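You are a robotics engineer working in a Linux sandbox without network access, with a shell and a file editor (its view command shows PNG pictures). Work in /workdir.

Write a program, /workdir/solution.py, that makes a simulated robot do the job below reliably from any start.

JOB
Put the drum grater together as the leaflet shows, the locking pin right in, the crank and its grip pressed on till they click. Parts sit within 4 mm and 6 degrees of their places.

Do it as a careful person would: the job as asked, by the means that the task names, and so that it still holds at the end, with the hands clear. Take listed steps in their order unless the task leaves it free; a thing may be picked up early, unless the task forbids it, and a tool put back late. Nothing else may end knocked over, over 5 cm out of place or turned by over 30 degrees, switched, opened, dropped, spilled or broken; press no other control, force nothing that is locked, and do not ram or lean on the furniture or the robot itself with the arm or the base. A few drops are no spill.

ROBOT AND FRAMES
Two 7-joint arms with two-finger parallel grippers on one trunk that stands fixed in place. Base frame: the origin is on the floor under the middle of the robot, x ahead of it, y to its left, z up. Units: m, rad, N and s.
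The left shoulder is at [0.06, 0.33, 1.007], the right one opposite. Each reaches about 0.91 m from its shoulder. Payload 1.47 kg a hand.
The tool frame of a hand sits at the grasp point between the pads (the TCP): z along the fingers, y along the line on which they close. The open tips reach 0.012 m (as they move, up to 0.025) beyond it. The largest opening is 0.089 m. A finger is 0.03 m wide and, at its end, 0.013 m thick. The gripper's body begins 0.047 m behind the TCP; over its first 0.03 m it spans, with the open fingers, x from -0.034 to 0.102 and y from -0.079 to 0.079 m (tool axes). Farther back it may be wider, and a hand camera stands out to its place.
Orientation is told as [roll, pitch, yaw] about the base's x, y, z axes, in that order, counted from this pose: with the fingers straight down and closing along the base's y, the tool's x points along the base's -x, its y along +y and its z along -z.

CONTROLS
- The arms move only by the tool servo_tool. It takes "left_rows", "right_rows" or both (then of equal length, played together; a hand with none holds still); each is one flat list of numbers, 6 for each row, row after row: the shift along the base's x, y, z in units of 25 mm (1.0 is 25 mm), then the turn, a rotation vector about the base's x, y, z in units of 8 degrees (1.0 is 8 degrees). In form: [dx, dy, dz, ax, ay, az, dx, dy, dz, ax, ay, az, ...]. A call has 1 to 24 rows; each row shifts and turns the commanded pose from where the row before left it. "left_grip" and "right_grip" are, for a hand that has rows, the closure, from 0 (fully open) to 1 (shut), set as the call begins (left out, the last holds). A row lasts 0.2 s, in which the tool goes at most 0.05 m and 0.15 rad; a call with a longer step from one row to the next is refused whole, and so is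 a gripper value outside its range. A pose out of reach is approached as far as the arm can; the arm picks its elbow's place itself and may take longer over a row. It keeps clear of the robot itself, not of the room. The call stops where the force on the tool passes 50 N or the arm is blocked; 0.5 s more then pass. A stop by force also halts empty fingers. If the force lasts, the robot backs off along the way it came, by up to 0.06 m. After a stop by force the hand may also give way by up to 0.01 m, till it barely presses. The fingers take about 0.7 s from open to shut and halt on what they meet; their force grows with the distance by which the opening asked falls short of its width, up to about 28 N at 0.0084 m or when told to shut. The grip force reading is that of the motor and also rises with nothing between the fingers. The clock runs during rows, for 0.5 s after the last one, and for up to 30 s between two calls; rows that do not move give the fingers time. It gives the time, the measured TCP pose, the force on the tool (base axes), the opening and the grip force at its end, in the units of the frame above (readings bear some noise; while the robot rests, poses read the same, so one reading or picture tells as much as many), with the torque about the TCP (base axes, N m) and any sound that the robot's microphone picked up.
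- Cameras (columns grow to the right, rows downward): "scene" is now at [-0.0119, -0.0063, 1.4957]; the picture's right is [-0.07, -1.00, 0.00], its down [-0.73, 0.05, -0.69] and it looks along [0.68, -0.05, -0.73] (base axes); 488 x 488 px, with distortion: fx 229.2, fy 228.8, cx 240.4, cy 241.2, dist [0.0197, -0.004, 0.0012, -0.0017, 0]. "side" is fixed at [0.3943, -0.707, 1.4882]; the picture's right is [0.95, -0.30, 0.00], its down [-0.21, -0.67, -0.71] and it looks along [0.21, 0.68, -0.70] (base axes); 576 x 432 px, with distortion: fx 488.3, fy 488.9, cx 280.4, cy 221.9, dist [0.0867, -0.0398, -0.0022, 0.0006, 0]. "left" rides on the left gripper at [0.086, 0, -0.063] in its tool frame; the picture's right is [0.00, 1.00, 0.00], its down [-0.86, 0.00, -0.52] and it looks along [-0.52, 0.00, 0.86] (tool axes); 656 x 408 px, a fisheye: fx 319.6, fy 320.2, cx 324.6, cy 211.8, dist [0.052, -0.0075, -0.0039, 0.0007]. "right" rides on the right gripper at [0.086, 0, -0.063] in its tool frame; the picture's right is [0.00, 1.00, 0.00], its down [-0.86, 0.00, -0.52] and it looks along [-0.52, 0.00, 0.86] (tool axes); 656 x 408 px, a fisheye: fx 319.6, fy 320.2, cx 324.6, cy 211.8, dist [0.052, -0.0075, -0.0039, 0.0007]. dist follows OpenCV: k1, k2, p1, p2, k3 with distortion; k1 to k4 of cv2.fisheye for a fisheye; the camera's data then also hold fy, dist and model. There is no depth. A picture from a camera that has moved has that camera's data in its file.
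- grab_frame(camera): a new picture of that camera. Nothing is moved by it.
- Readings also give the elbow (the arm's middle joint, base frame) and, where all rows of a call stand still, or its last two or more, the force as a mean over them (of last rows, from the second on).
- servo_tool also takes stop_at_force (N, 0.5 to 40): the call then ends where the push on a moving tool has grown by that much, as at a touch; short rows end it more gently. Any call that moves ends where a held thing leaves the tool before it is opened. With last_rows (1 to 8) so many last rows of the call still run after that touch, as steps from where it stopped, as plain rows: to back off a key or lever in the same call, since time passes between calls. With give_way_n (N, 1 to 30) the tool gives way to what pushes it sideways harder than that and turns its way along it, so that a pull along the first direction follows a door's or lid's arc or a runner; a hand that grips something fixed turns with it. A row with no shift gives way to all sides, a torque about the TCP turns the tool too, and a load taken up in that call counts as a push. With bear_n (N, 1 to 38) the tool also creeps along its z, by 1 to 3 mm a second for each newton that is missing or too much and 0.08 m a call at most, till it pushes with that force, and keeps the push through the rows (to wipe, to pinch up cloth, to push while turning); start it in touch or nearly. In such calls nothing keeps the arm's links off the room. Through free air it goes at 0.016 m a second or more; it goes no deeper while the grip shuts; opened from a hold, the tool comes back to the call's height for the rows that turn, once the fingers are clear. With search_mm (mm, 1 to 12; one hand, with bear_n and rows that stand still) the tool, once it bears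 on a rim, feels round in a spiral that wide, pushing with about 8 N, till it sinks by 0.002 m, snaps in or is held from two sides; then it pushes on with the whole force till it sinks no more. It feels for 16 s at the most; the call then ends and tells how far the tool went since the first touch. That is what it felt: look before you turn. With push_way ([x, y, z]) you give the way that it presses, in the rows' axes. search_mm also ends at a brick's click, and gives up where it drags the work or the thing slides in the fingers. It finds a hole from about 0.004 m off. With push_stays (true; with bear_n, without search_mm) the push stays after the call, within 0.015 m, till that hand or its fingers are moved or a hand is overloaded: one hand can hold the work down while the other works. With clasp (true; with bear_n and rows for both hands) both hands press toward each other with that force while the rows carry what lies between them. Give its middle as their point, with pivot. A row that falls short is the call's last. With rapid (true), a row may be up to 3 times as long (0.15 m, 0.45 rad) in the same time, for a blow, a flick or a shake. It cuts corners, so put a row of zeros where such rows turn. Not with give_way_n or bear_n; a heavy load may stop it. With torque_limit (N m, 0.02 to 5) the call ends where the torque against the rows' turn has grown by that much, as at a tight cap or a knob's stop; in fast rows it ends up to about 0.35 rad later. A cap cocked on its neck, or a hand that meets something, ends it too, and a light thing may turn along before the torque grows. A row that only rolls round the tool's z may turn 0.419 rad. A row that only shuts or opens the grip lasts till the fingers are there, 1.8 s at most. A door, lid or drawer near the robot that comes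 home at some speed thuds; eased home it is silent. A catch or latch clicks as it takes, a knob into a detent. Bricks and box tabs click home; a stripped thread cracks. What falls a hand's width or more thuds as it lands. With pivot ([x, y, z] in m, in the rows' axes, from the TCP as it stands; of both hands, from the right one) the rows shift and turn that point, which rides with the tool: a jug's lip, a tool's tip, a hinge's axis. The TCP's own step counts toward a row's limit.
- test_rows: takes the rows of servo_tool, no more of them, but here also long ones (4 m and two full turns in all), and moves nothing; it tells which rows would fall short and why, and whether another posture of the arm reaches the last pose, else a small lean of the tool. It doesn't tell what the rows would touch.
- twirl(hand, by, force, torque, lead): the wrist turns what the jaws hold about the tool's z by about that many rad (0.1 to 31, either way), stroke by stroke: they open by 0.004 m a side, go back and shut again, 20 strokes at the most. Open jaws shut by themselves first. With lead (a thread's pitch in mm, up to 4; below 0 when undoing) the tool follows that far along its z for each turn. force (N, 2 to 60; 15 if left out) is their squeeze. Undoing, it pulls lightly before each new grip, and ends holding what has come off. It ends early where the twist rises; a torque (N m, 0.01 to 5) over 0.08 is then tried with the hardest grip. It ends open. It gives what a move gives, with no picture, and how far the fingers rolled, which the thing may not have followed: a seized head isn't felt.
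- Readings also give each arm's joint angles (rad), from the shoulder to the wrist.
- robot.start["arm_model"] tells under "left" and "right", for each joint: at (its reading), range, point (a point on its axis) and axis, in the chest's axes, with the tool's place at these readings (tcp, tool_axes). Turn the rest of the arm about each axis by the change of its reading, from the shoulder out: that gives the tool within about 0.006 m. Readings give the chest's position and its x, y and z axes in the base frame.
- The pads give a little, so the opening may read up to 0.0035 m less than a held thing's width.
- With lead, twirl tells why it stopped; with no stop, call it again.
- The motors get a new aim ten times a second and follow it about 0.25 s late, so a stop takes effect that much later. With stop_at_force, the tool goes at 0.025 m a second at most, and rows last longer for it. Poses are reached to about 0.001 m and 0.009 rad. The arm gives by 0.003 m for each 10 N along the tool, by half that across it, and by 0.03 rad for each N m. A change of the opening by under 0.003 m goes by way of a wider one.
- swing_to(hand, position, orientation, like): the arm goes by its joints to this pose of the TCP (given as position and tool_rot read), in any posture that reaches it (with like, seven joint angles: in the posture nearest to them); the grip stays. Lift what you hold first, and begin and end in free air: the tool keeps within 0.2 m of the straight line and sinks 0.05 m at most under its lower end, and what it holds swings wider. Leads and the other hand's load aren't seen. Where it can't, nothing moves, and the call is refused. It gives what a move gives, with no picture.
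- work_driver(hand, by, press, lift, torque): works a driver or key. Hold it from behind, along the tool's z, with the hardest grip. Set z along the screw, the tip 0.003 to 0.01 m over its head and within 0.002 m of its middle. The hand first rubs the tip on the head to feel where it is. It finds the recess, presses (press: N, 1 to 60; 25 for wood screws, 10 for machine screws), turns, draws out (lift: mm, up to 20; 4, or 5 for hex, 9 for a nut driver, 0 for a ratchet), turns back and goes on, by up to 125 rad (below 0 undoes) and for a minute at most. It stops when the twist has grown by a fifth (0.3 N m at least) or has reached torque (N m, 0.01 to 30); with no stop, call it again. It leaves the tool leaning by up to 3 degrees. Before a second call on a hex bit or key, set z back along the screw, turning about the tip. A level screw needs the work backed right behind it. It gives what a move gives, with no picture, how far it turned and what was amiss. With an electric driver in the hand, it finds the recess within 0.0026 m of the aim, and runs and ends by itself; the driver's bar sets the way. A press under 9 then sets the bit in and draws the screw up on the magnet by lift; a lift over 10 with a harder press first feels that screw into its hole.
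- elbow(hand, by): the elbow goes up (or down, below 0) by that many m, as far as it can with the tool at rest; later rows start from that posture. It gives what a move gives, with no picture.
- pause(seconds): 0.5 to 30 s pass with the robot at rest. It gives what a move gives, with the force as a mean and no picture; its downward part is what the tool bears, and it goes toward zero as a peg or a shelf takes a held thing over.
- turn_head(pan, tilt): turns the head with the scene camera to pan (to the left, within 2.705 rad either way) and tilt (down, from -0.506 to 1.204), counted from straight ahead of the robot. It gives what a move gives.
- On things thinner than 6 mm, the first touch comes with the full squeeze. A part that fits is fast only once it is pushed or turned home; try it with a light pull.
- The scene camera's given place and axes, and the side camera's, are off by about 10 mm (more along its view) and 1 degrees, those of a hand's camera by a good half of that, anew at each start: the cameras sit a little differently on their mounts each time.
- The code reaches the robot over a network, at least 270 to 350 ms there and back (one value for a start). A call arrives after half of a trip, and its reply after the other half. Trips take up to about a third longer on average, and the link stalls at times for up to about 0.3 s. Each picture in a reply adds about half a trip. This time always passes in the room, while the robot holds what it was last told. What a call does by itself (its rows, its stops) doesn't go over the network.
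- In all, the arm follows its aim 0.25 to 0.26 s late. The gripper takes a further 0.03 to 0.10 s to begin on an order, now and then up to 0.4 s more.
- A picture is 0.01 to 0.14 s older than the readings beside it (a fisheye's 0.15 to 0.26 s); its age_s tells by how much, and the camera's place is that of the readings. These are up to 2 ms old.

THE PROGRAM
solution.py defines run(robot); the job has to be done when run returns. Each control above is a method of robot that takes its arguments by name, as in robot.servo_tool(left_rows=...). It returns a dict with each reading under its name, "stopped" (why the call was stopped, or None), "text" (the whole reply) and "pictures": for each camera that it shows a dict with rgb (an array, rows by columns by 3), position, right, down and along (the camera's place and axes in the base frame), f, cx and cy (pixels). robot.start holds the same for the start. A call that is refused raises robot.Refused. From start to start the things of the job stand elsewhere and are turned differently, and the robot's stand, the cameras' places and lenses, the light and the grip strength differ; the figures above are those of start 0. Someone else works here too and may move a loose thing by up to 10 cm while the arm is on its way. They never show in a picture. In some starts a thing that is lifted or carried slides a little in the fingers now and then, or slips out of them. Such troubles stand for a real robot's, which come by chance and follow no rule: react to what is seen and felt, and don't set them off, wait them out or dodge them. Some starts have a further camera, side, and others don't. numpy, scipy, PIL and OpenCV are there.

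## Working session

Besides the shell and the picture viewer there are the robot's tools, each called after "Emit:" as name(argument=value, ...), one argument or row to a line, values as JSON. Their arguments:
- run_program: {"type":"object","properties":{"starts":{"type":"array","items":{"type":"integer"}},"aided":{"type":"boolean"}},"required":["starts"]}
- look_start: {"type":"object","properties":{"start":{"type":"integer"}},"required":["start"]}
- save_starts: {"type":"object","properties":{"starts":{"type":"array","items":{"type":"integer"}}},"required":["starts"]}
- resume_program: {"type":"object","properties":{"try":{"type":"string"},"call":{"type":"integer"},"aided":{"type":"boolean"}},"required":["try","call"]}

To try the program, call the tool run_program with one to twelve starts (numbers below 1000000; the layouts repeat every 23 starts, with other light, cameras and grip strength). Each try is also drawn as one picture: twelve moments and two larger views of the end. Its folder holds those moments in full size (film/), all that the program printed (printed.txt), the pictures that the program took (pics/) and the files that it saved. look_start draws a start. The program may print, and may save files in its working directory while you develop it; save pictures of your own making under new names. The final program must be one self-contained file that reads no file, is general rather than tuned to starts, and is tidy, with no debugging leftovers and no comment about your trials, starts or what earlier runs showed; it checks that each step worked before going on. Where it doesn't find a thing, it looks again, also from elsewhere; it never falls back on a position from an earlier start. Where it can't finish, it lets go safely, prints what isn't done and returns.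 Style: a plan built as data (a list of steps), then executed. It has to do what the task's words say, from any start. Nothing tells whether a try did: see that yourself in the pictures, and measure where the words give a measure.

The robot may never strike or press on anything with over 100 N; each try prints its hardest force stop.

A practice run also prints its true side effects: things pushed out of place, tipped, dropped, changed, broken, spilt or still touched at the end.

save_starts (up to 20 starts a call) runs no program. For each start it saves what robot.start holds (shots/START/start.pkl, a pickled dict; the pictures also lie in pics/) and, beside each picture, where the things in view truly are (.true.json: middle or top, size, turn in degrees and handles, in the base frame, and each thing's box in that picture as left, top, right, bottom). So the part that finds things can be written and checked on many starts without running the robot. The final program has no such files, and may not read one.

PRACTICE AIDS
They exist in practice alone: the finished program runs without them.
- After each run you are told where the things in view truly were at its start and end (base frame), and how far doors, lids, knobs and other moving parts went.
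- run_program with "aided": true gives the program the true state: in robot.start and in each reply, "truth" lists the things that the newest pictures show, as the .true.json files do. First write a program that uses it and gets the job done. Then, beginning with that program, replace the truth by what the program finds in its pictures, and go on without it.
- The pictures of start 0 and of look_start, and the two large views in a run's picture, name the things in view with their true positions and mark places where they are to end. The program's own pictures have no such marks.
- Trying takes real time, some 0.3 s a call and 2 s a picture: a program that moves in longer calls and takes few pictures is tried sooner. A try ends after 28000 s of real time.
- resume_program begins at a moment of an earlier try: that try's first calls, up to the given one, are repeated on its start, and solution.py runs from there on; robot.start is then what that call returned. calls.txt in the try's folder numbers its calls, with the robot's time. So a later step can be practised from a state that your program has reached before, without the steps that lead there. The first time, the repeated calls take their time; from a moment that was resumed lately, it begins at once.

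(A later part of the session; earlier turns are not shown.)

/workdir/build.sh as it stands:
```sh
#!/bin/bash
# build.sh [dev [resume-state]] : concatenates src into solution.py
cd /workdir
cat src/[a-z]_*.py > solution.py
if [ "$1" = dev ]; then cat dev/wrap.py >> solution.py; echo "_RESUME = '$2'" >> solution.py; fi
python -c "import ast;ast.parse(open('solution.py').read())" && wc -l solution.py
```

```bash
cd /workdir; sed -n 301,560p src/i_*.py; cat dev/wrap.py; cat dev/L dev/S; cat dev/t14.py
```

```text
        """Opens as far as there is room, and draws back along the fingers."""
        rig, scene = self.rig, self.scene
        self.ease()
        name, _ = self.loads.pop(hand)
        rig.holds.pop(hand, None)
        clouds = scene.clouds(skip=[name]).values()
        for room in (16, 11, 6.5):
            opening = min(OPEN, rig.opening(hand) + room * MM)
            sweep = arm_sweep(hand, [backed(rig.aim[hand], back) for back in (0, 20, 40)], opening)
            if min(gap(sweep, cloud) for cloud in clouds) > 2 * MM:
                break
        rig.stay(hand, opening=opening)
        clear = backed(rig.aim[hand], 35)
        rig.follow({hand: line(rig.aim[hand], clear, 0.008) + line(clear, pulled_in(hand, backed(clear, 30)), 0.015)})

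    def set_down(self, move):
        """Puts the held part on its spot."""
        self.carry(move)
        self.push(move.hand, self.line_up(move), move.entry, 0, 4, 4)
        self.scene.poses[move.part], self.scene.views[move.part] = move.target, []
        self.release(move.hand)

    def fetch(self, next_move):
        """Makes moves until the final one has its part in the hand; all but the foot are lifted."""
        for _ in range(12):
            move = next_move()
            if move is None:
                return None
            if self.approach(move) and self.take(move):
                if move.part != "foot":
                    self.rig.go(move.hand, shifted(self.rig.aim[move.hand], UP * LIFT), 0.007)
                if move.final:
                    return move
                self.set_down(move)
                if move.tips:
                    self.survey(SURVEYS[0])
        raise Setback("the parts keep being in the way")

    # the steps

    def slide(self, step):
        """Slides the foot to where both arms can work on it, tub side to the left."""
        rig, scene, paths = self.rig, self.scene, []

        def next_move():
            move, paths[:] = self.planner.foot_move(FITTINGS)
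            return move and self.planner.unblocking(move)

        for _ in range(4):
            move = self.fetch(next_move)
            if move is None:
                self.passed.add(step.part)
                return
            hand, grasp = move.hand, move.grasp
            self.loads.clear()
            rig.holds.clear()
            start = rig.aim[hand] @ inv(paths[0] @ grasp.pose)
            rig.follow({hand: [shifted(pose @ grasp.pose, (start @ pose - pose)[:3, 3] * UP) for pose in paths]})
            rig.stay(hand, 3, give_way_n=2)
            foot = rig.pose(hand) @ inv(grasp.pose)
            scene.poses["foot"] = frame([*foot[:2, 3], TABLE]) @ rz(heading(foot))
            rig.stay(hand, opening=grasp.opening)
            rig.go(hand, backed(rig.aim[hand], 35), 0.005)
            rig.go(hand, backed(rig.aim[hand], 55), opening=OPEN)
            scene.refit_foot(*rig.look(hand))
        raise Setback("the foot would not slide to its spot")

    def bring(self, step):
        """Gets the step's part into a hand, before its seat, and gives that move."""
        scene, planner, name = self.scene, self.planner, step.part
        if name in self.started:
            pose, seat = scene.poses[name], scene.seat(step)
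            move = planner.to_seat(step, pose, [min(PARTS[name].twins, key=lambda twin: apart(seat @ twin, pose)[1])])
            if move is None or move.blockers:
                raise Setback(f"the {name} is partly in and can't be taken hold of")
            self.go_home(other(move.hand))
            self.hover(move.hand, pose, move.grasp)
            self.take_fitted(move.hand, name, pose, move.grasp)
            return replace(move, entry=unit(move.entry) * (apart(pose, move.target)[0] + 3 * MM))
        if name not in scene.poses:
            raise Setback(f"the {name} was not found")
        move = self.fetch(lambda: planner.next_move(step))
        self.carry(move)
        return move

    def insert(self, step):
        """Fetches a part, pushes it home and looks whether it sits."""
        rig, scene = self.rig, self.scene
        self.passed -= {later.part for later in PLAN[list(STEPS).index(step.part):]}
        move = self.bring(step)
        hand = move.hand
        if step.brace:
            self.brace(other(hand), STEPS[step.brace])
        for _ in range(3):
            goal = self.line_up(move, step)
            if self.home_in(step, hand, goal, move.entry):
                break
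            rig.go(hand, shifted(goal, move.entry), 0.004)
        else:
            self.planner.failures[hand, id(move.grasp)] += 1
            raise Setback(f"the {step.part} would not go in")
        scene.seats[step.part] = inv(scene.poses["foot"]) @ move.target
        if step.finish:
            getattr(self, step.finish)(hand)
        for holder in (hand, other(hand)):
            if holder in self.loads:
                self.release(holder)
        seen_home = not step.brace and self.inspect(step, rig.look(hand))
        if not (seen_home or self.inspect(step, self.side_views(hand))):
            raise Setback(f"the {step.part} does not sit right")

    def home_in(self, step, hand, goal, entry):
        """Pushes the lined-up part in, trying again a little aside if it catches; tells whether it is home."""
        rig, way, clicks = self.rig, -unit(entry), step.until == "clicks"
        across = self.scene.poses["foot"][:3, :3][:, np.equal(step.way, 0)]
        braced = {holder: rig.aim[holder] for holder in self.loads}

        def advance(metres, pace, **options):
            goals = {**braced, hand: shifted(rig.aim[hand], way * metres)}
            return rig.follow({holder: line(rig.aim[holder], goals[holder], pace) for holder in goals}, **options)

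        rig.listen_for(step.part)
        for nudge in NUDGES:
            stopped = self.push(hand, shifted(goal, across @ nudge), entry, step.mouth,
                                -2 if step.until == "near" else 1, min(step.force, 7))
            short = (goal - rig.pose(hand))[:3, 3] @ way
            if step.part in rig.clicked or short < min(6, step.mouth / 2) * MM:
                break
            entry = -way * (short + 5 * MM)
            advance(-5 * MM, 0.003)
        else:
            return False
        for _ in range(0 if step.until == "near" else 7):
            pressed = -rig.force(hand) @ way > step.force * (1 if clicks else 0.6)
            if step.part in rig.clicked or pressed or (stopped and not clicks):
                break
            stopped = advance(2 * MM, 0.001, stop_at_force=step.force)
        return step.part in rig.clicked or not clicks

    def brace(self, hand, step):
        """Takes hold of a fitted part and moves it right home, so that it stays while another is pressed on it."""
        rig, scene, grasp = self.rig, self.scene, PARTS[step.part].grasps[0]
        self.hover(hand, scene.seat(step), grasp)
        pose, _, belief = scene.sight_part(step, rig.look(hand))
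        if belief < PLAUSIBLE:
            raise Setback(f"the {step.part} can't be made out")
        short = scene.way(step) * ((scene.seat(step) - pose)[:3, 3] @ scene.way(step))
        self.take_fitted(hand, step.part, shifted(scene.seat(step), -short), grasp)
        rig.go(hand, shifted(rig.aim[hand], short), 0.001, stop_at_force=5)

    def hang_crank(self, hand):
        """Lets the grater spring back from the push, and turns the crank straight down by its grip."""
        rig, scene = self.rig, self.scene
        foot = scene.poses["foot"]
        hub, outward = apply(foot @ STEPS["crank"].home, HUB), foot[:3, 0]
        start = shifted(rig.aim[hand], outward * 5 * MM)
        grip = (start @ self.loads[hand][1])[:3, 3]
        degrees = np.degrees(np.arctan2((hub - grip) @ foot[:3, 1], (hub - grip)[2]))
        poses = line(rig.aim[hand], start, 0.002)
        for share in np.linspace(0, 1, int(abs(degrees) / 3) + 2):
            moved = apply(about(hub, turn(outward * np.radians(degrees * share))), grip)
            poses.append(shifted(about(grip, turn(outward * np.radians(np.clip(degrees, -25, 25) * share))) @ start,
                                 moved - grip))
        rig.follow({hand: poses}, stop_at_force=12)
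        scene.seats.update({name: at(-3, 0, 0) @ STEPS[name].home for name in ("crank", "grip")})

    def press(self, step):
        """Pushes a fitted part the last bit of its way with the shut fingers."""
        rig, scene = self.rig, self.scene
        entry = -scene.way(step) * step.run * MM
        hand = min(step.hands, key=lambda each: strain(each, scene.seat(step)))
        self.go_home(other(hand))
        self.travel({hand: shifted(scene.seat(step), entry + UP * 0.04)}, OPEN)
        goal = scene.sight_seat(step, *rig.look(hand), ())
        rig.stay(hand, opening=0)
        home = self.home_in(step, hand, goal, entry)
        rig.go(hand, shifted(goal, entry), 0.004)
        if not home:
            raise Setback("it would not go further in")
        self.passed.add(step.part)

    def check(self, step):
        """Looks from both sides whether the parts that could have worked loose are still home."""
        views = self.side_views(*HANDS)
        for name in ("tub", "pin", "drum", "crank", "grip", "hopper"):
            if not self.inspect(STEPS[name], views):
                raise Setback(f"the {name} has worked loose")
        self.passed.add(step.part)

    # setbacks

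    def let_go(self):
        """Lets go of parts on the assembly, and feels others back down to where they were taken from."""
        rig, scene = self.rig, self.scene
        for hand, (name, _) in list(self.loads.items()):
            if hand not in rig.holds and rig.opening(hand) < 1.5 * MM:
                del self.loads[hand]
            elif name in scene.seats or name in self.started:
                self.release(hand)
        for hand, (name, hold) in list(self.loads.items()):
            move = Move(name, hand, None, scene.poses[name], UP * (0.025 if hand in rig.holds else 0.06))
            self.go_home(other(hand))
            self.carry(move)
            self.push(hand, move.target @ inv(hold), move.entry, 0, 10, 4)
            self.release(hand)

    def review(self, step):
        """Lets go, and finds out where everything is; each time from other places."""
        scene = self.scene
        self.let_go()
        for name in self.started:
            del scene.poses[name]
        self.started.clear()
        merits = self.survey(SURVEYS[self.setbacks[step.part] % len(SURVEYS)])
        doubtful = [STEPS[name] for name in (step.on, step.part) if name in PARTS and self.setbacks[step.part]
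                    and (merits.get(name, 1) < (BELIEVABLE if name in self.missed else SURE)
                         or name in scene.seats and PARTS[name].hinge is not None)]
        views = self.side_views(*HANDS) if doubtful else []
        for each in doubtful:
            if each.on == "foot" or each.on in scene.seats:
                self.inspect(each, views, merits.get(each.part, 0))

    def pending(self):
        return [step for step in PLAN if step.part not in {*self.passed, *self.scene.seats}]

    def work(self):
        """Does the first step that is not done, again and again; after a setback it looks things over first."""
        unsure = True
        while self.pending() and self.setbacks[self.pending()[0].part] < ATTEMPTS:
            step = self.pending()[0]
            try:
                getattr(self, "review" if unsure else step.action)(step)
                unsure = False
            except Setback as setback:
                print(f"Setback with the {step.part}: {setback}")
                self.setbacks[step.part] += 1
                unsure = True


def run(robot):
    job = Job(robot)
    job.work()
    try:
        job.let_go()
        job.go_home(*HANDS)
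    except Setback as setback:
        print(f"Could not clear the hands: {setback}")
    left = [step.part for step in job.pending()]
    print("Not done: " + ", ".join(left) if left else "The grater is put together.")


# ---- DEV WRAPPER (not part of the final program)
import pickle as _pk, os as _os, time as _tm, traceback as _tb, copy as _cp
np.set_printoptions(precision=1, suppress=True, linewidth=200)
_LOG = open('log.txt', 'w'); _ARMS = open('arms.txt', 'w'); _D = dict(n=0, t=0, truth={}, depth=0, job=None, views=0, tag='')
def _log(*a): print(f"{_D['n']:3d} {_D['t']:5.0f}s", '  ' * _D['depth'] + ' '.join(map(str, a)), file=_LOG, flush=True)
class _Robot:
    def __init__(s, r): s.r = r; s.Refused = r.Refused; s.start = r.start; s.note(r.start)
    def note(s, rep):
        for t in rep.get('truth') or []: _D['truth'][t['name']] = dict(t, n=_D['n'])
        _D['t'] = rep.get('time', _D['t'])
    def __getattr__(s, k):
        def f(**a):
            try: rep = getattr(s.r, k)(**a)
            except s.r.Refused as e: _D['n'] += 1; _log('REFUSED', k, e); raise
            _D['n'] += 1; s.note(rep)
            if 'left_elbow' in rep: print(_D['n'], k[:5], *[np.round(v, 2) for h in HANDS for v in rep[h + '_joint angles'] + rep[h + '_elbow']], file=_ARMS, flush=True)
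            if k == 'test_rows':
                if 'fall short' in rep['text']: _log('. test', rep['text'][:200].replace('\n', ' '))
            elif k not in ('grab_frame', 'pause'):
                hs = [h for h in HANDS if h + '_rows' in a or a.get('hand') == h or (_D['job'] and h in _D['job'].loads)]
                o = {x: (np.round(v, 2).tolist()) for x, v in a.items() if not x.endswith('_rows') and x != 'hand' and k == 'servo_tool'}
                extra = [l for l in rep['text'].splitlines() if l.startswith('heard') or 'since the first' in l or 'felt' in l]
                _log('.', k[:5], *[f"{h[0]}x{len(a.get(h + '_rows', [])) // 6} p{np.array(rep[h + '_position']) * 1e3} F{np.array(rep[h + '_ft_force'])} w{rep[h + '_grip_width'] * 1e3:.1f}" for h in hs], *[f"T{np.array(rep[h + '_ft_torque']) * 100}" for h in hs if 'crank' in _D['tag'] or 'grip' in _D['tag']], o or '', (rep["stopped"] or "").replace("the force on the tool changed by as much as was asked", "F").split("; the commanded")[0][:150], *extra)
            return rep
        return f
def _true(name):
    for k, t in _D['truth'].items():
        if k.split()[-1] == name: return t
def _err(name, pose):
    t = _true(name)
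    if t is None or name not in PARTS: return ''
    c = apply(pose, SHAPES[name].middle)
    yaw = heading(pose) - t['yaw']
    return f"err{(c - t['centre']) * 1e3} yaw{(yaw + 45) % 90 - 45:.1f} up{pose[2, :3] * 10} tilt{t['tilt']} (truth of {t['n']})"
def _show(a):
    if isinstance(a, Move) and a.grasp:
        job = _D['job']; P = job.scene.poses.get(a.part, a.target) @ a.grasp.pose; Q = a.target @ a.grasp.pose
        f = lambda T: f'{np.degrees(np.arccos(-T[2,2])):.0f}/{wrist(a.hand,T)[1]:.0f}/{length(wrist(a.hand,T)[0]-SHOULDER[a.hand])*1e3:.0f}'
        return f"<{a.part}{'' if a.final else '*'}{'T' if a.tips else ''} {a.hand[0]} c{a.cost:.1f} {f(P)}>{f(Q)} to{a.target[:3,3]*1e3} {heading(a.target):.0f}" + (' ROUGH>' if a.grasp.rough else '>')
    if isinstance(a, Step): return a.part
    if isinstance(a, (str, bool, np.bool_, int)): return str(a)
    if isinstance(a, float): return f'{a:.2f}'
    if isinstance(a, Guess): return f'score{a.score:.2f} seen{a.seen:.0f}'
    return ''
def _trace(cls, name, after=None):
    f = getattr(cls, name, None)
    if f is None: return
    def g(self, *a, **k):
        if not after: _log(name, *map(_show, a))
        _D['depth'] += 1; old = _D['tag']; t0 = _tm.process_time()
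        if cls is Job: _D['tag'] = name + ' ' + ' '.join(x.part if hasattr(x, 'part') else x for x in a if isinstance(x, (str, Move, Step)))
        try: r = f(self, *a, **k)
        except Setback as e:
            if not getattr(e, 'told', 0): e.told = 1; _log('SETBACK', e)
            raise
        finally: _D['depth'] -= 1; _D['tag'] = old
        if after: _log(name, *map(_show, a), '->', after(self, r, *a), f'[{_tm.process_time() - t0:.0f}s]')
        return r
    setattr(cls, name, g)
for _n in 'unwind press slide insert check survey approach reach_down take take_fitted line_up carry release set_down key_in home_in brace hang_crank side_views let_go review search recover'.split(): _trace(Job, _n)
_trace(Job, 'inspect', lambda s, r, *a: f'{r}')
_trace(Scene, 'confirm', lambda s, r, n, *a: f'{r} ' + _err(n, s.poses[n]))
_trace(Scene, 'in_place', lambda s, r, n, *a: f'{r[1]} ' + _show(r[0]) + ' ' + _err(n, r[0].pose))
_trace(Scene, 'find', lambda s, r, n, *a: f'{r:.2f} ' + (_err(n, s.poses[n]) if r else ''))
def _rel(s, st, pose):
    t, f = _true(st.part), _true('foot'); foot = s.poses['foot']; mid = SHAPES[st.part].middle
    out = f"est{(apply(inv(foot) @ pose, mid) - apply(st.home, mid)) * 1e3}"
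    if t and f:
        F = frame([*f['centre'][:2], TABLE]) @ rz(f['yaw']); out += f" true{(apply(inv(F), np.array(t['centre'])) - apply(st.home, mid)) * 1e3} tilt{t['tilt']}"
    return out
_trace(Scene, 'sight_part', lambda s, r, st, *a: f'off{r[1]*1e3:.1f} merit{r[2]:.2f} ' + _rel(s, st, r[0]))
_trace(Scene, 'sight_seat', lambda s, r, st, *a: f"d{(inv(s.poses['foot']) @ r - inv(s.poses['foot']) @ s.seat(st))[:3,3]*1e3} foot " + _err('foot', s.poses['foot']))
_trace(Scene, 'refit_foot', lambda s, r, *a: f"{s.poses['foot'][:2,3]*1e3} {heading(s.poses['foot']):.1f} " + _err('foot', s.poses['foot']))
_trace(Scene, 'fit_held', lambda s, r, n, h, v, *a: f'score{r[1]:.2f} d{(apply(r[0], SHAPES[n].middle) - apply(h, SHAPES[n].middle))*1e3} r{np.degrees(rotvec(r[0] @ inv(h)))} ' + _err(n, v.tool @ r[0]))
_trace(Planner, 'next_move', lambda s, r, *a: _show(r))
_trace(Planner, 'foot_move', lambda s, r, *a: _show(r[0]))
_view_init = View.__init__
def _vi(s, picture, hand, tool_pose, opening, mounts):
    _view_init(s, picture, hand, tool_pose, opening, mounts); s.raw = (dict(picture), hand, tool_pose, opening, mounts)
View.__init__ = _vi
View.__reduce__ = lambda s: (_mkview, s.raw)
def _mkview(*a): return View(*a)
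_rig_view = Rig.view
def _rv(s, hand, reply):
    v = _rig_view(s, hand, reply); job = _D['job']
    with open('views.pkl', 'ab') as f:
        _pk.dump(dict(pic=v.raw[0], hand=hand, tool=v.tool, w=v.opening, mounts=_cp.deepcopy(s.mounts), n=_D['n'], tag=_D['tag'], truth=reply.get('truth'),
                      poses=dict(job.scene.poses) if job else {}, seats=dict(job.scene.seats) if job else {}, loads=dict(job.loads) if job else {}), f)
    v.index = _D['views']; _log(f"view#{_D['views']} {hand}"); _D['views'] += 1
    return v
Rig.view = _rv
def _saving(name):
    f = getattr(Job, name)
    def g(s, step):
        _D['job'] = s; raw = lambda vs: [v.raw[:4] for v in vs]; sc = s.scene
        _pk.dump(dict(step=step.part, kind=name, poses=sc.poses, seats=sc.seats, footprints=sc.footprints, cradles=sc.cradles, mounts=s.rig.mounts, aim=s.rig.aim, loads=s.loads, holds=s.rig.holds, passed=s.passed, handled=sc.handled, started=s.started,
                      clicked=s.rig.clicked, setbacks=s.setbacks, close_ups=sc.close_ups, marks={n: (g.pose, raw(g.views)) for n, g in sc.marks.items()},
                      views={n: raw(vs) for n, vs in sc.views.items()}, reading={k: v for k, v in s.rig.reading.items() if k != 'pictures'}), open(f"state_{_D['n']}_{name[0]}{step.part[:6].strip()}.pkl", 'wb'))
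        return f(s, step)
    setattr(Job, name, g)
for _n in ('insert', 'review', 'check', 'slide'): _saving(_n)
_carry = Job.carry
def _dropping(s, move):
    todo = _D.setdefault('drops', list(_DROPS.get(_os.getcwd().split('start')[-1], [])))
    if not (move.final and move.part in todo): return _carry(s, move)
    todo.remove(move.part); hand = move.hand; goal = move.target @ inv(s.loads[hand][1])
    poses = s.checked_route(hand, shifted(goal, move.entry), 0, [goal]); rng = np.random.default_rng(_D['n'])
    k = max(1, int(len(poses) * rng.uniform(0.15, 0.7))); s.rig.follow({hand: poses[:k]})
    _log('FORCED DROP', move.part, 'at', (s.rig.aim[hand] @ s.loads[hand][1])[:3, 3] * 1e3)
    s.rig.follow({hand: poses[k:k + 3]}, s.rig.opening(hand) + 0.012); s.rig.stay(hand, opening=0)
Job.carry = _dropping
_DROPS = eval(open('/workdir/dev/drops.txt').read())
_run = run
def run(robot):
    if _RESUME:
        st = _pk.load(open(_RESUME, 'rb')); init = Job.__init__
        def _init(s, r):
            v = Rig.view; Rig.view = lambda *a: None
            r.start = dict(st['reading'], **r.start); init(s, r); Rig.view = v; s.first_views = []; sc = s.scene
            s.rig.mounts.update(st['mounts']); s.rig.aim, s.rig.clicked = st['aim'], st['clicked']; made = {}
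            for k in 'poses seats footprints cradles close_ups handled'.split(): setattr(sc, k, st[k])
            s.rig.holds = st['holds']
            for k in 'loads passed started setbacks'.split(): setattr(s, k, st[k])
            cook = lambda vs: [made.get(id(v[0])) or made.setdefault(id(v[0]), View(*v, s.rig.mounts)) for v in vs]
            sc.views = {n: cook(vs) for n, vs in st['views'].items()}; sc.marks = {n: Guess(shape_of(n), p, cook(vs)) for n, (p, vs) in st['marks'].items()}
            if st['kind'] != 'review':
                def once(step): del s.review
                s.review = once
        Job.__init__ = _init; _D['n'] = int(_RESUME.split('_')[-2])
    try: _run(_Robot(robot))
    except Exception: _log(_tb.format_exc()); print(_tb.format_exc()[-600:])
    import resource; _log('END', resource.getrusage(0).ru_maxrss // 1024, 'MB', int(_tm.process_time()), 's cpu')
#!/bin/bash
sed -e 's/the force on the tool changed.*//' -e 's/(truth of [0-9]*)//' -e 's/ \[[0-9]*s\]$//' -e 's/<.*>//' -e "s/{'[a-z]*_grip[^}]*}//" -e "s/{'stop_at_force': \([0-9.]*\)}/sf\1/" -e 's/  */ /g' /workdir/runs/$1/log.txt | grep -v "view#" | cut -c1-200
#!/bin/bash
# S RUNPREFIX : summary of a batch
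for d in /workdir/runs/$1*; do echo "== $(basename $d) $(tail -1 $d/log.txt | cut -c1-12) | $(grep -v '^$' $d/printed.txt | tr '\n' ';' | cut -c1-400)"; grep -h "heard: [tp]\|left the tool\|REFUSED\|Error\|blocked" $d/log.txt | sed -e 's/  */ /g' | cut -c1-170 | head -5; done
from vis import *
def err(n,P,x):
    part=PARTS.get(n); tw=part.twins if part else HALF_TURNS
    b=min((x@t for t in tw),key=lambda y:apart(P,y)[1]); return (P-b)[:3,3]*1e3,apart(P,b)[1]
if __name__=='__main__':
  for s in map(int,sys.argv[1:]):
    L=loadlog(s); M,V=getviews(L); X=truths(L); t=time.time(); S=Scene(M); S.take_in(V); A=S.atlas(V); out=[]
    for n in PARTS:
        if n!='foot' and not S.find(n,A): out.append('MISSING '+n)
    S.calibrate(V)
    for n in PARTS:
        if n in S.poses:
            e,a=err(n,S.poses[n],X[n]); out.append(f'{n[:3]} {e[0]:.1f} {e[1]:.1f}'+(f' z{e[2]:.1f}' if abs(e[2])>1.2 else '')+(f' A{a:.0f}' if a>2.5 else ''))
    h=[hollowness(PARTS[n],S.poses[n],V)-hollowness(PARTS[n],S.poses[n]@PARTS[n].double,V) for n in ('column','grip') if n in S.poses]
    print(s,f'{time.time()-t:.0f}s','|'.join(out),np.round(h),flush=True); pickle.dump((S.poses,S.footprints,S.cradles,M),open(f'/tmp/scene{s}.pkl','wb'))
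```

```bash
cd /workdir; sed -i 's/PARTS\[n\].double,V/PARTS[n].doubles[0],V/' dev/t14.py; cd dev; (timeout 560 python t14.py 23 24 25 26 27 28 29 30 31 32 33 > /tmp/a14.txt 2>&1 &) ; timeout 560 python t14.py 34 35 36 37 38 39 40 41 42 43 44 45 > /tmp/b14.txt 2>&1; cat /tmp/a14.txt /tmp/b14.txt
```

```text
23 55s foo 0.8 0.4|tub 1.3 0.1|col 0.6 0.2|hou 1.0 1.2|pin 1.5 0.1|dru -0.1 0.5|cra 0.1 0.7|gri 0.1 -0.6|hop 0.8 0.1|pus 0.2 -0.2 [61. 22.]
24 52s foo 0.5 0.6|tub 0.5 -0.4|col 0.5 -0.6|hou 0.3 0.1|pin 1.0 -0.6|dru 0.5 0.1|cra 1.2 0.6|gri 1.0 1.2|hop 1.0 1.2|pus 0.4 0.2 [18. 12.]
25 56s foo -0.1 0.9|tub -1.2 0.4|col -0.6 0.2|hou -1.1 -0.4|pin 0.3 0.9|dru -0.3 0.6|cra -0.4 0.6|gri -1.2 0.5|hop -0.7 0.2|pus -1.0 0.3 [32.  6.]
26 55s foo 0.2 -0.9|tub -0.5 0.0|col -0.3 0.2|hou -1.4 -0.3|pin -0.3 1.3 A3|dru -0.8 0.1|cra -0.7 0.1|gri -0.6 -0.0|hop -1.0 -0.1|pus -1.0 0.1 [36.  5.]
27 59s foo 1.1 -1.1|tub 0.6 -0.9|col 0.5 -0.7|hou 0.3 -0.3|pin 0.9 -0.2|dru -0.2 -0.2|cra 1.7 -0.1|gri 1.1 -1.2|hop 1.0 -0.6|pus 1.4 -0.7 [30. 12.]
28 61s foo 0.7 -0.4|tub -0.1 -0.7|col 1.0 -0.6|hou 0.6 -0.2|pin 1.5 -1.0|dru 0.2 -1.0|cra 1.1 -0.8|gri 0.5 -0.4|hop 0.5 -0.3|pus 0.9 -0.3 [62. 19.]
29 62s foo 1.5 -0.1|tub -0.0 0.7|col 0.5 0.8|hou 1.0 0.5|pin 0.9 0.6|dru -0.2 0.3|cra 0.8 0.4|gri 0.9 0.4|hop 1.8 -0.2|pus 0.8 0.1 [52. 25.]
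30 65s foo 1.5 0.7|tub 0.9 0.4|col 1.1 0.2|hou 1.2 0.7|pin 1.4 1.2|dru 0.9 -0.2|cra 1.6 1.0|gri 1.5 0.9|hop 1.3 0.8|pus 0.8 0.5 [55.  0.]
31 65s foo 0.0 -1.5|tub -0.1 -0.1|col -0.6 -0.5|hou 0.7 -1.7|pin -0.4 -0.4|dru -1.5 -0.7|cra 0.5 -0.8|gri 0.2 -1.4|hop 0.1 -1.6|pus 0.3 -1.8 [29. 16.]
34 51s foo 0.8 -0.4|tub -0.7 -0.3|col 0.4 -0.6|hou 1.1 -0.8|pin 1.6 -0.7|dru 0.7 -0.5|cra 1.7 -0.1|gri 1.8 -0.2|hop 0.7 0.1|pus 0.6 0.2 [9. 9.]
35 47s foo 0.7 0.0|tub 0.8 -0.4|col 0.9 -0.1|hou 1.3 -0.6|pin 1.8 -1.7 A3|dru 0.8 0.2|cra 1.3 0.7|gri 1.1 0.6|hop 0.5 0.2|pus 0.7 0.4 [27.  5.]
36 57s foo 0.3 -0.7|tub 0.4 -1.0|col 0.8 -0.8|hou -0.3 0.2|pin 0.8 -0.6|dru 0.5 -0.2|cra -0.0 0.3|gri 0.1 -0.1|hop -0.6 -0.4|pus -1.0 -0.1 [39. 12.]
37 60s foo 0.4 -0.0|tub 0.2 0.9|col -0.1 0.8|hou 1.4 0.4|pin 0.2 1.4|dru -0.5 1.2|cra 0.6 0.7|gri 0.8 -0.0|hop 0.7 0.1|pus 0.3 0.9 [44. 14.]
38 58s foo 1.4 -0.8|tub 0.3 0.2|col 0.3 -0.6|hou 0.7 -0.5|pin 0.2 0.1|dru -0.3 0.7|cra 0.6 -0.4|gri 0.6 -0.7|hop 1.0 -0.1|pus 0.6 -0.9 [43. 24.]
39 62s foo 0.1 0.8|tub 0.0 0.1|col -0.3 0.8|hou -0.0 0.5|pin 0.6 -0.7 A3|dru -0.0 0.6|cra 0.4 1.3|gri 0.4 1.6|hop 0.2 0.5|pus -0.2 0.2 [50. 11.]
40 64s foo -0.6 1.5|tub -1.0 0.8|col 0.6 0.4|hou -0.9 0.4|pin 0.7 0.2|dru -0.3 1.1|cra -0.7 1.9|gri -0.6 2.1|hop -1.3 0.8|pus -0.6 1.2 [13. 30.]
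41 67s foo 1.0 0.2|tub 1.0 -0.5|col 0.6 0.3|hou 1.0 1.0|pin 1.5 1.2 A3|dru 1.0 0.1|cra 1.3 0.9|gri 1.4 0.7|hop 0.8 0.7|pus 0.9 0.6 [39. 12.]
42 64s foo -0.5 0.5|tub 0.7 1.3|col -0.6 0.6|hou -0.3 -0.5|pin 0.5 0.6|dru -0.2 0.9|cra -0.5 0.5|gri -0.2 0.4|hop -0.2 0.4|pus -0.9 -0.0 [26.  5.]
```

View /workdir/start0/pics/000_side.png

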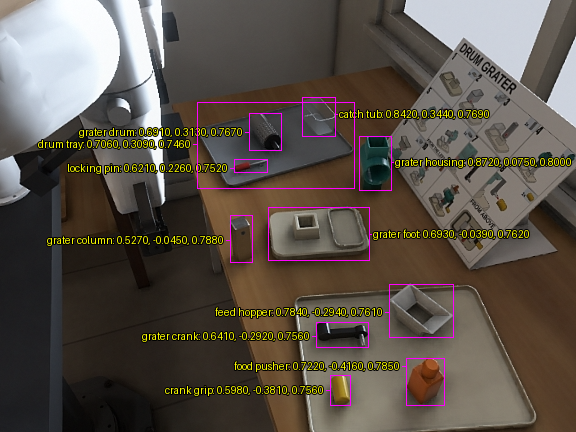

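```bash
cd /workdir; pkill -f t14.py; ./build.sh dev
```

```text
2205 solution.py
```

Emit:
run_program(
  starts=[66,67,68,69,70],
  aided=true,
)

```text
start 66: the program ran to its end; ended at 1408 s after 596 calls; force stops 0; side effects: none; picture: runs/030_start66/film.png
truly, at the start (base frame, m): grater foot middle [0.646, 0.032, 0.762], turned 110.0 degrees; catch tub middle [0.783, 0.295, 0.769], turned -12.0 degrees; grater column middle [0.565, 0.305, 0.792], turned 15.0 degrees; grater housing middle [0.79, -0.194, 0.804], turned -133.0 degrees; locking pin middle [0.573, 0.249, 0.752], turned -79.0 degrees; grater drum middle [0.633, 0.343, 0.767], turned 82.0 degrees; feed hopper middle [0.643, -0.435, 0.757], turned 86.0 degrees; food pusher middle [0.742, -0.316, 0.785], turned 150.0 degrees; grater crank middle [0.56, -0.235, 0.756], turned -1.0 degrees; crank grip middle [0.537, -0.332, 0.756], turned 97.0 degrees; crank tray middle [0.653, -0.274, 0.746], turned -91.0 degrees; drum tray middle [0.648, 0.34, 0.746], turned -79.0 degrees
truly, at the end (base frame, m): grater foot middle [0.562, 0.015, 0.762], turned -92.0 degrees; catch tub middle [0.633, 0.127, 0.773], turned -104.0 degrees; grater column middle [0.565, 0.305, 0.792], turned 15.0 degrees; grater housing middle [0.79, -0.194, 0.804], turned -133.0 degrees; locking pin middle [0.573, 0.249, 0.752], turned -79.0 degrees; grater drum middle [0.633, 0.343, 0.767], turned 80.0 degrees; feed hopper middle [0.643, -0.435, 0.757], turned 86.0 degrees; food pusher middle [0.742, -0.316, 0.785], turned 150.0 degrees; grater crank middle [0.645, -0.225, 0.756], turned -31.0 degrees; crank grip middle [0.537, -0.332, 0.756], turned 98.0 degrees; drum tray middle [0.648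, 0.34, 0.746], turned -79.0 degrees; crank tray middle [0.653, -0.274, 0.746], turned -91.0 degrees
Setback with the tub: the part slipped in the left hand
Setback with the tub: no grasp takes the tub to its place
Setback with the tub: the hopper is in the way of the tub and can't be moved
Setback with the tub: the hopper is in the way of the tub and can't be moved
Setback with the tub: the parts keep being in the way
Setback with the tub: the parts keep being in the way
Not done: tub, column, housing, pin, drum, crank, grip, drum right in, pin right in, hopper, pusher, last look

start 67: the program ran to its end; ended at 681 s after 309 calls; force stops 0; side effects: none; picture: runs/030_start67/film.png
truly, at the start (base frame, m): grater foot middle [0.543, -0.004, 0.762], turned 119.0 degrees; catch tub middle [0.704, 0.339, 0.769], turned 153.0 degrees; grater column middle [0.474, 0.308, 0.792], turned -145.0 degrees; grater housing middle [0.705, 0.0, 0.8], turned 79.0 degrees; locking pin middle [0.511, 0.229, 0.752], turned -98.0 degrees; grater drum middle [0.599, 0.298, 0.767], turned 46.0 degrees; feed hopper middle [0.647, -0.353, 0.761], turned -134.0 degrees; food pusher middle [0.549, -0.433, 0.785], turned 127.0 degrees; grater crank middle [0.494, -0.304, 0.756], turned 6.0 degrees; crank grip middle [0.484, -0.402, 0.756], turned 94.0 degrees; crank tray middle [0.592, -0.331, 0.746], turned -84.0 degrees; drum tray middle [0.613, 0.29, 0.746], turned -98.0 degrees
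truly, at the end (base frame, m): grater foot middle [0.539, -0.002, 0.762], turned -91.0 degrees; catch tub middle [0.539, 0.056, 0.781], turned 90.0 degrees; grater column middle [0.512, 0.077, 0.82], turned 0.0 degrees; grater housing middle [0.705, 0.0, 0.8], turned 79.0 degrees; locking pin middle [0.511, 0.229, 0.752], turned -98.0 degrees; grater drum middle [0.599, 0.298, 0.767], turned 76.0 degrees; feed hopper middle [0.647, -0.353, 0.761], turned -134.0 degrees; food pusher middle [0.549, -0.433, 0.785], turned 127.0 degrees; grater crank middle [0.494, -0.304, 0.756], turned 6.0 degrees; crank grip middle [0.484, -0.402, 0.756], turned 94.0 degrees; crank tray middle [0.592, -0.331, 0.746], turned -84.0 degrees; drum tray middle [0.613, 0.29, 0.746], turned -98.0 degrees
Setback with the column: the part slipped in the left hand
Setback with the column: no grasp takes the column to its place
Setback with the column: no grasp takes the column to its place
Setback with the column: no grasp takes the column to its place
Setback with the column: no grasp takes the column to its place
Setback with the column: no grasp takes the column to its place
Not done: column, housing, pin, drum, crank, grip, drum right in, pin right in, hopper, pusher, last look

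start 68: the program ran to its end; ended at 892 s after 443 calls; force stops 0; side effects: none; picture: runs/030_start68/film.png
truly, at the start (base frame, m): grater foot middle [0.768, -0.069, 0.762], turned 21.0 degrees; catch tub middle [0.744, 0.24, 0.769], turned 57.0 degrees; grater column middle [0.578, -0.015, 0.788], turned -162.0 degrees; grater housing middle [0.517, -0.153, 0.8], turned 10.0 degrees; locking pin middle [0.57, 0.106, 0.752], turned -88.0 degrees; grater drum middle [0.644, 0.19, 0.767], turned 90.0 degrees; feed hopper middle [0.722, -0.231, 0.757], turned 174.0 degrees; food pusher middle [0.678, -0.485, 0.785], turned -79.0 degrees; grater crank middle [0.547, -0.439, 0.756], turned 11.0 degrees; crank grip middle [0.546, -0.538, 0.756], turned 100.0 degrees; drum tray middle [0.659, 0.185, 0.746], turned -88.0 degrees; crank tray middle [0.647, -0.457, 0.746], turned -79.0 degrees
truly, at the end (base frame, m): grater foot middle [0.557, -0.076, 0.762], turned -84.0 degrees; catch tub middle [0.551, -0.019, 0.781], turned 96.0 degrees; grater column middle [0.559, -0.1, 0.804], turned -84.0 degrees; grater housing middle [0.461, -0.222, 0.796], turned 159.0 degrees; locking pin middle [0.57, 0.106, 0.752], turned -88.0 degrees; grater drum middle [0.644, 0.19, 0.767], turned 87.0 degrees; feed hopper middle [0.722, -0.231, 0.757], turned 174.0 degrees; food pusher middle [0.678, -0.485, 0.785], turned -79.0 degrees; grater crank middle [0.547, -0.439, 0.756], turned 11.0 degrees; crank grip middle [0.546, -0.538, 0.756], turned 100.0 degrees; crank tray middle [0.647, -0.457, 0.746], turned -79.0 degrees; drum tray middle [0.659, 0.185, 0.746], turned -88.0 degrees
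Setback with the housing: the part slipped in the right hand
Setback with the housing: the housing was not found
Setback with the housing: the housing was not found
Setback with the housing: the housing was not found
Setback with the housing: the housing was not found
Setback with the housing: the housing was not found
Not done: housing, pin, drum, crank, grip, drum right in, pin right in, hopper, pusher, last look

start 69: the program ran to its end; ended at 868 s after 432 calls; force stops 0; side effects: none; picture: runs/030_start69/film.png
truly, at the start (base frame, m): grater foot middle [0.693, -0.039, 0.762], turned 167.0 degrees; catch tub middle [0.842, 0.344, 0.769], turned 4.0 degrees; grater column middle [0.527, -0.045, 0.788], turned 9.0 degrees; grater housing middle [0.872, 0.075, 0.8], turned 72.0 degrees; locking pin middle [0.621, 0.226, 0.752], turned -85.0 degrees; grater drum middle [0.691, 0.313, 0.767], turned 96.0 degrees; feed hopper middle [0.784, -0.294, 0.761], turned -68.0 degrees; food pusher middle [0.722, -0.416, 0.785], turned -79.0 degrees; grater crank middle [0.641, -0.292, 0.756], turned -13.0 degrees; crank grip middle [0.598, -0.381, 0.756], turned 76.0 degrees; drum tray middle [0.706, 0.309, 0.746], turned -85.0 degrees
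truly, at the end (base frame, m): grater foot middle [0.645, 0.019, 0.762], turned -93.0 degrees; catch tub middle [0.649, 0.077, 0.781], turned 87.0 degrees; grater column middle [0.644, -0.006, 0.804], turned 87.0 degrees; grater housing middle [0.645, -0.005, 0.88], turned -93.0 degrees; locking pin middle [0.639, 0.19, 0.752], turned -74.0 degrees; grater drum middle [0.691, 0.313, 0.768], turned 7.0 degrees; feed hopper middle [0.784, -0.294, 0.761], turned -68.0 degrees; food pusher middle [0.722, -0.416, 0.785], turned -79.0 degrees; grater crank middle [0.641, -0.292, 0.756], turned -13.0 degrees; crank grip middle [0.598, -0.381, 0.756], turned 76.0 degrees; drum tray middle [0.706, 0.309, 0.746], turned -85.0 degrees; crank tray middle [0.724, -0.35, 0.746], turned -103.0 degrees; processor work bowl middle [0.15, 0.71, 0.961], turned -90.0 degrees
Setback with the pin: the part slipped in the left hand
Setback with the pin: no grasp takes the pin to its place
Setback with the pin: no grasp takes the pin to its place
Setback with the pin: no grasp takes the pin to its place
Setback with the pin: no grasp takes the pin to its place
Setback with the pin: no grasp takes the pin to its place
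Not done: pin, drum, crank, grip, drum right in, pin right in, hopper, pusher, last look

start 70: the program ran to its end; ended at 1051 s after 532 calls; force stops 0; side effects: none; picture: runs/030_start70/film.png
truly, at the start (base frame, m): grater foot middle [0.626, -0.083, 0.762], turned 85.0 degrees; catch tub middle [0.847, 0.262, 0.769], turned -2.0 degrees; grater column middle [0.649, 0.372, 0.788], turned -101.0 degrees; grater housing middle [0.854, -0.061, 0.8], turned -34.0 degrees; locking pin middle [0.658, 0.146, 0.752], turned -98.0 degrees; grater drum middle [0.745, 0.216, 0.767], turned 80.0 degrees; feed hopper middle [0.757, -0.359, 0.761], turned 83.0 degrees; food pusher middle [0.85, -0.359, 0.785], turned -21.0 degrees; grater crank middle [0.639, -0.409, 0.756], turned 5.0 degrees; crank grip middle [0.627, -0.508, 0.756], turned 96.0 degrees; crank tray middle [0.736, -0.438, 0.746], turned -85.0 degrees; drum tray middle [0.759, 0.209, 0.746], turned -97.0 degrees
truly, at the end (base frame, m): grater foot middle [0.635, -0.055, 0.762], turned -85.0 degrees; catch tub middle [0.629, 0.004, 0.781], turned 95.0 degrees; grater column middle [0.637, -0.079, 0.804], turned -85.0 degrees; grater housing middle [0.637, -0.078, 0.88], turned -86.0 degrees; locking pin middle [0.621, -0.08, 0.835], turned -86.0 degrees; grater drum middle [0.637, -0.077, 0.885], turned -175.0 degrees; feed hopper middle [0.637, -0.079, 0.944], turned 94.0 degrees; food pusher middle [0.638, -0.078, 0.949], turned 4.0 degrees; grater crank middle [0.644, -0.147, 0.854], turned 2.0 degrees; crank grip middle [0.648, -0.168, 0.823], turned 4.0 degrees; processor work bowl middle [0.2, 0.61, 0.961], turned -90.0 degrees; crank tray middle [0.736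, -0.438, 0.746], turned -85.0 degrees; drum tray middle [0.759, 0.209, 0.746], turned -97.0 degrees
Setback with the pusher: the pusher does not sit right
The grater is put together.
```

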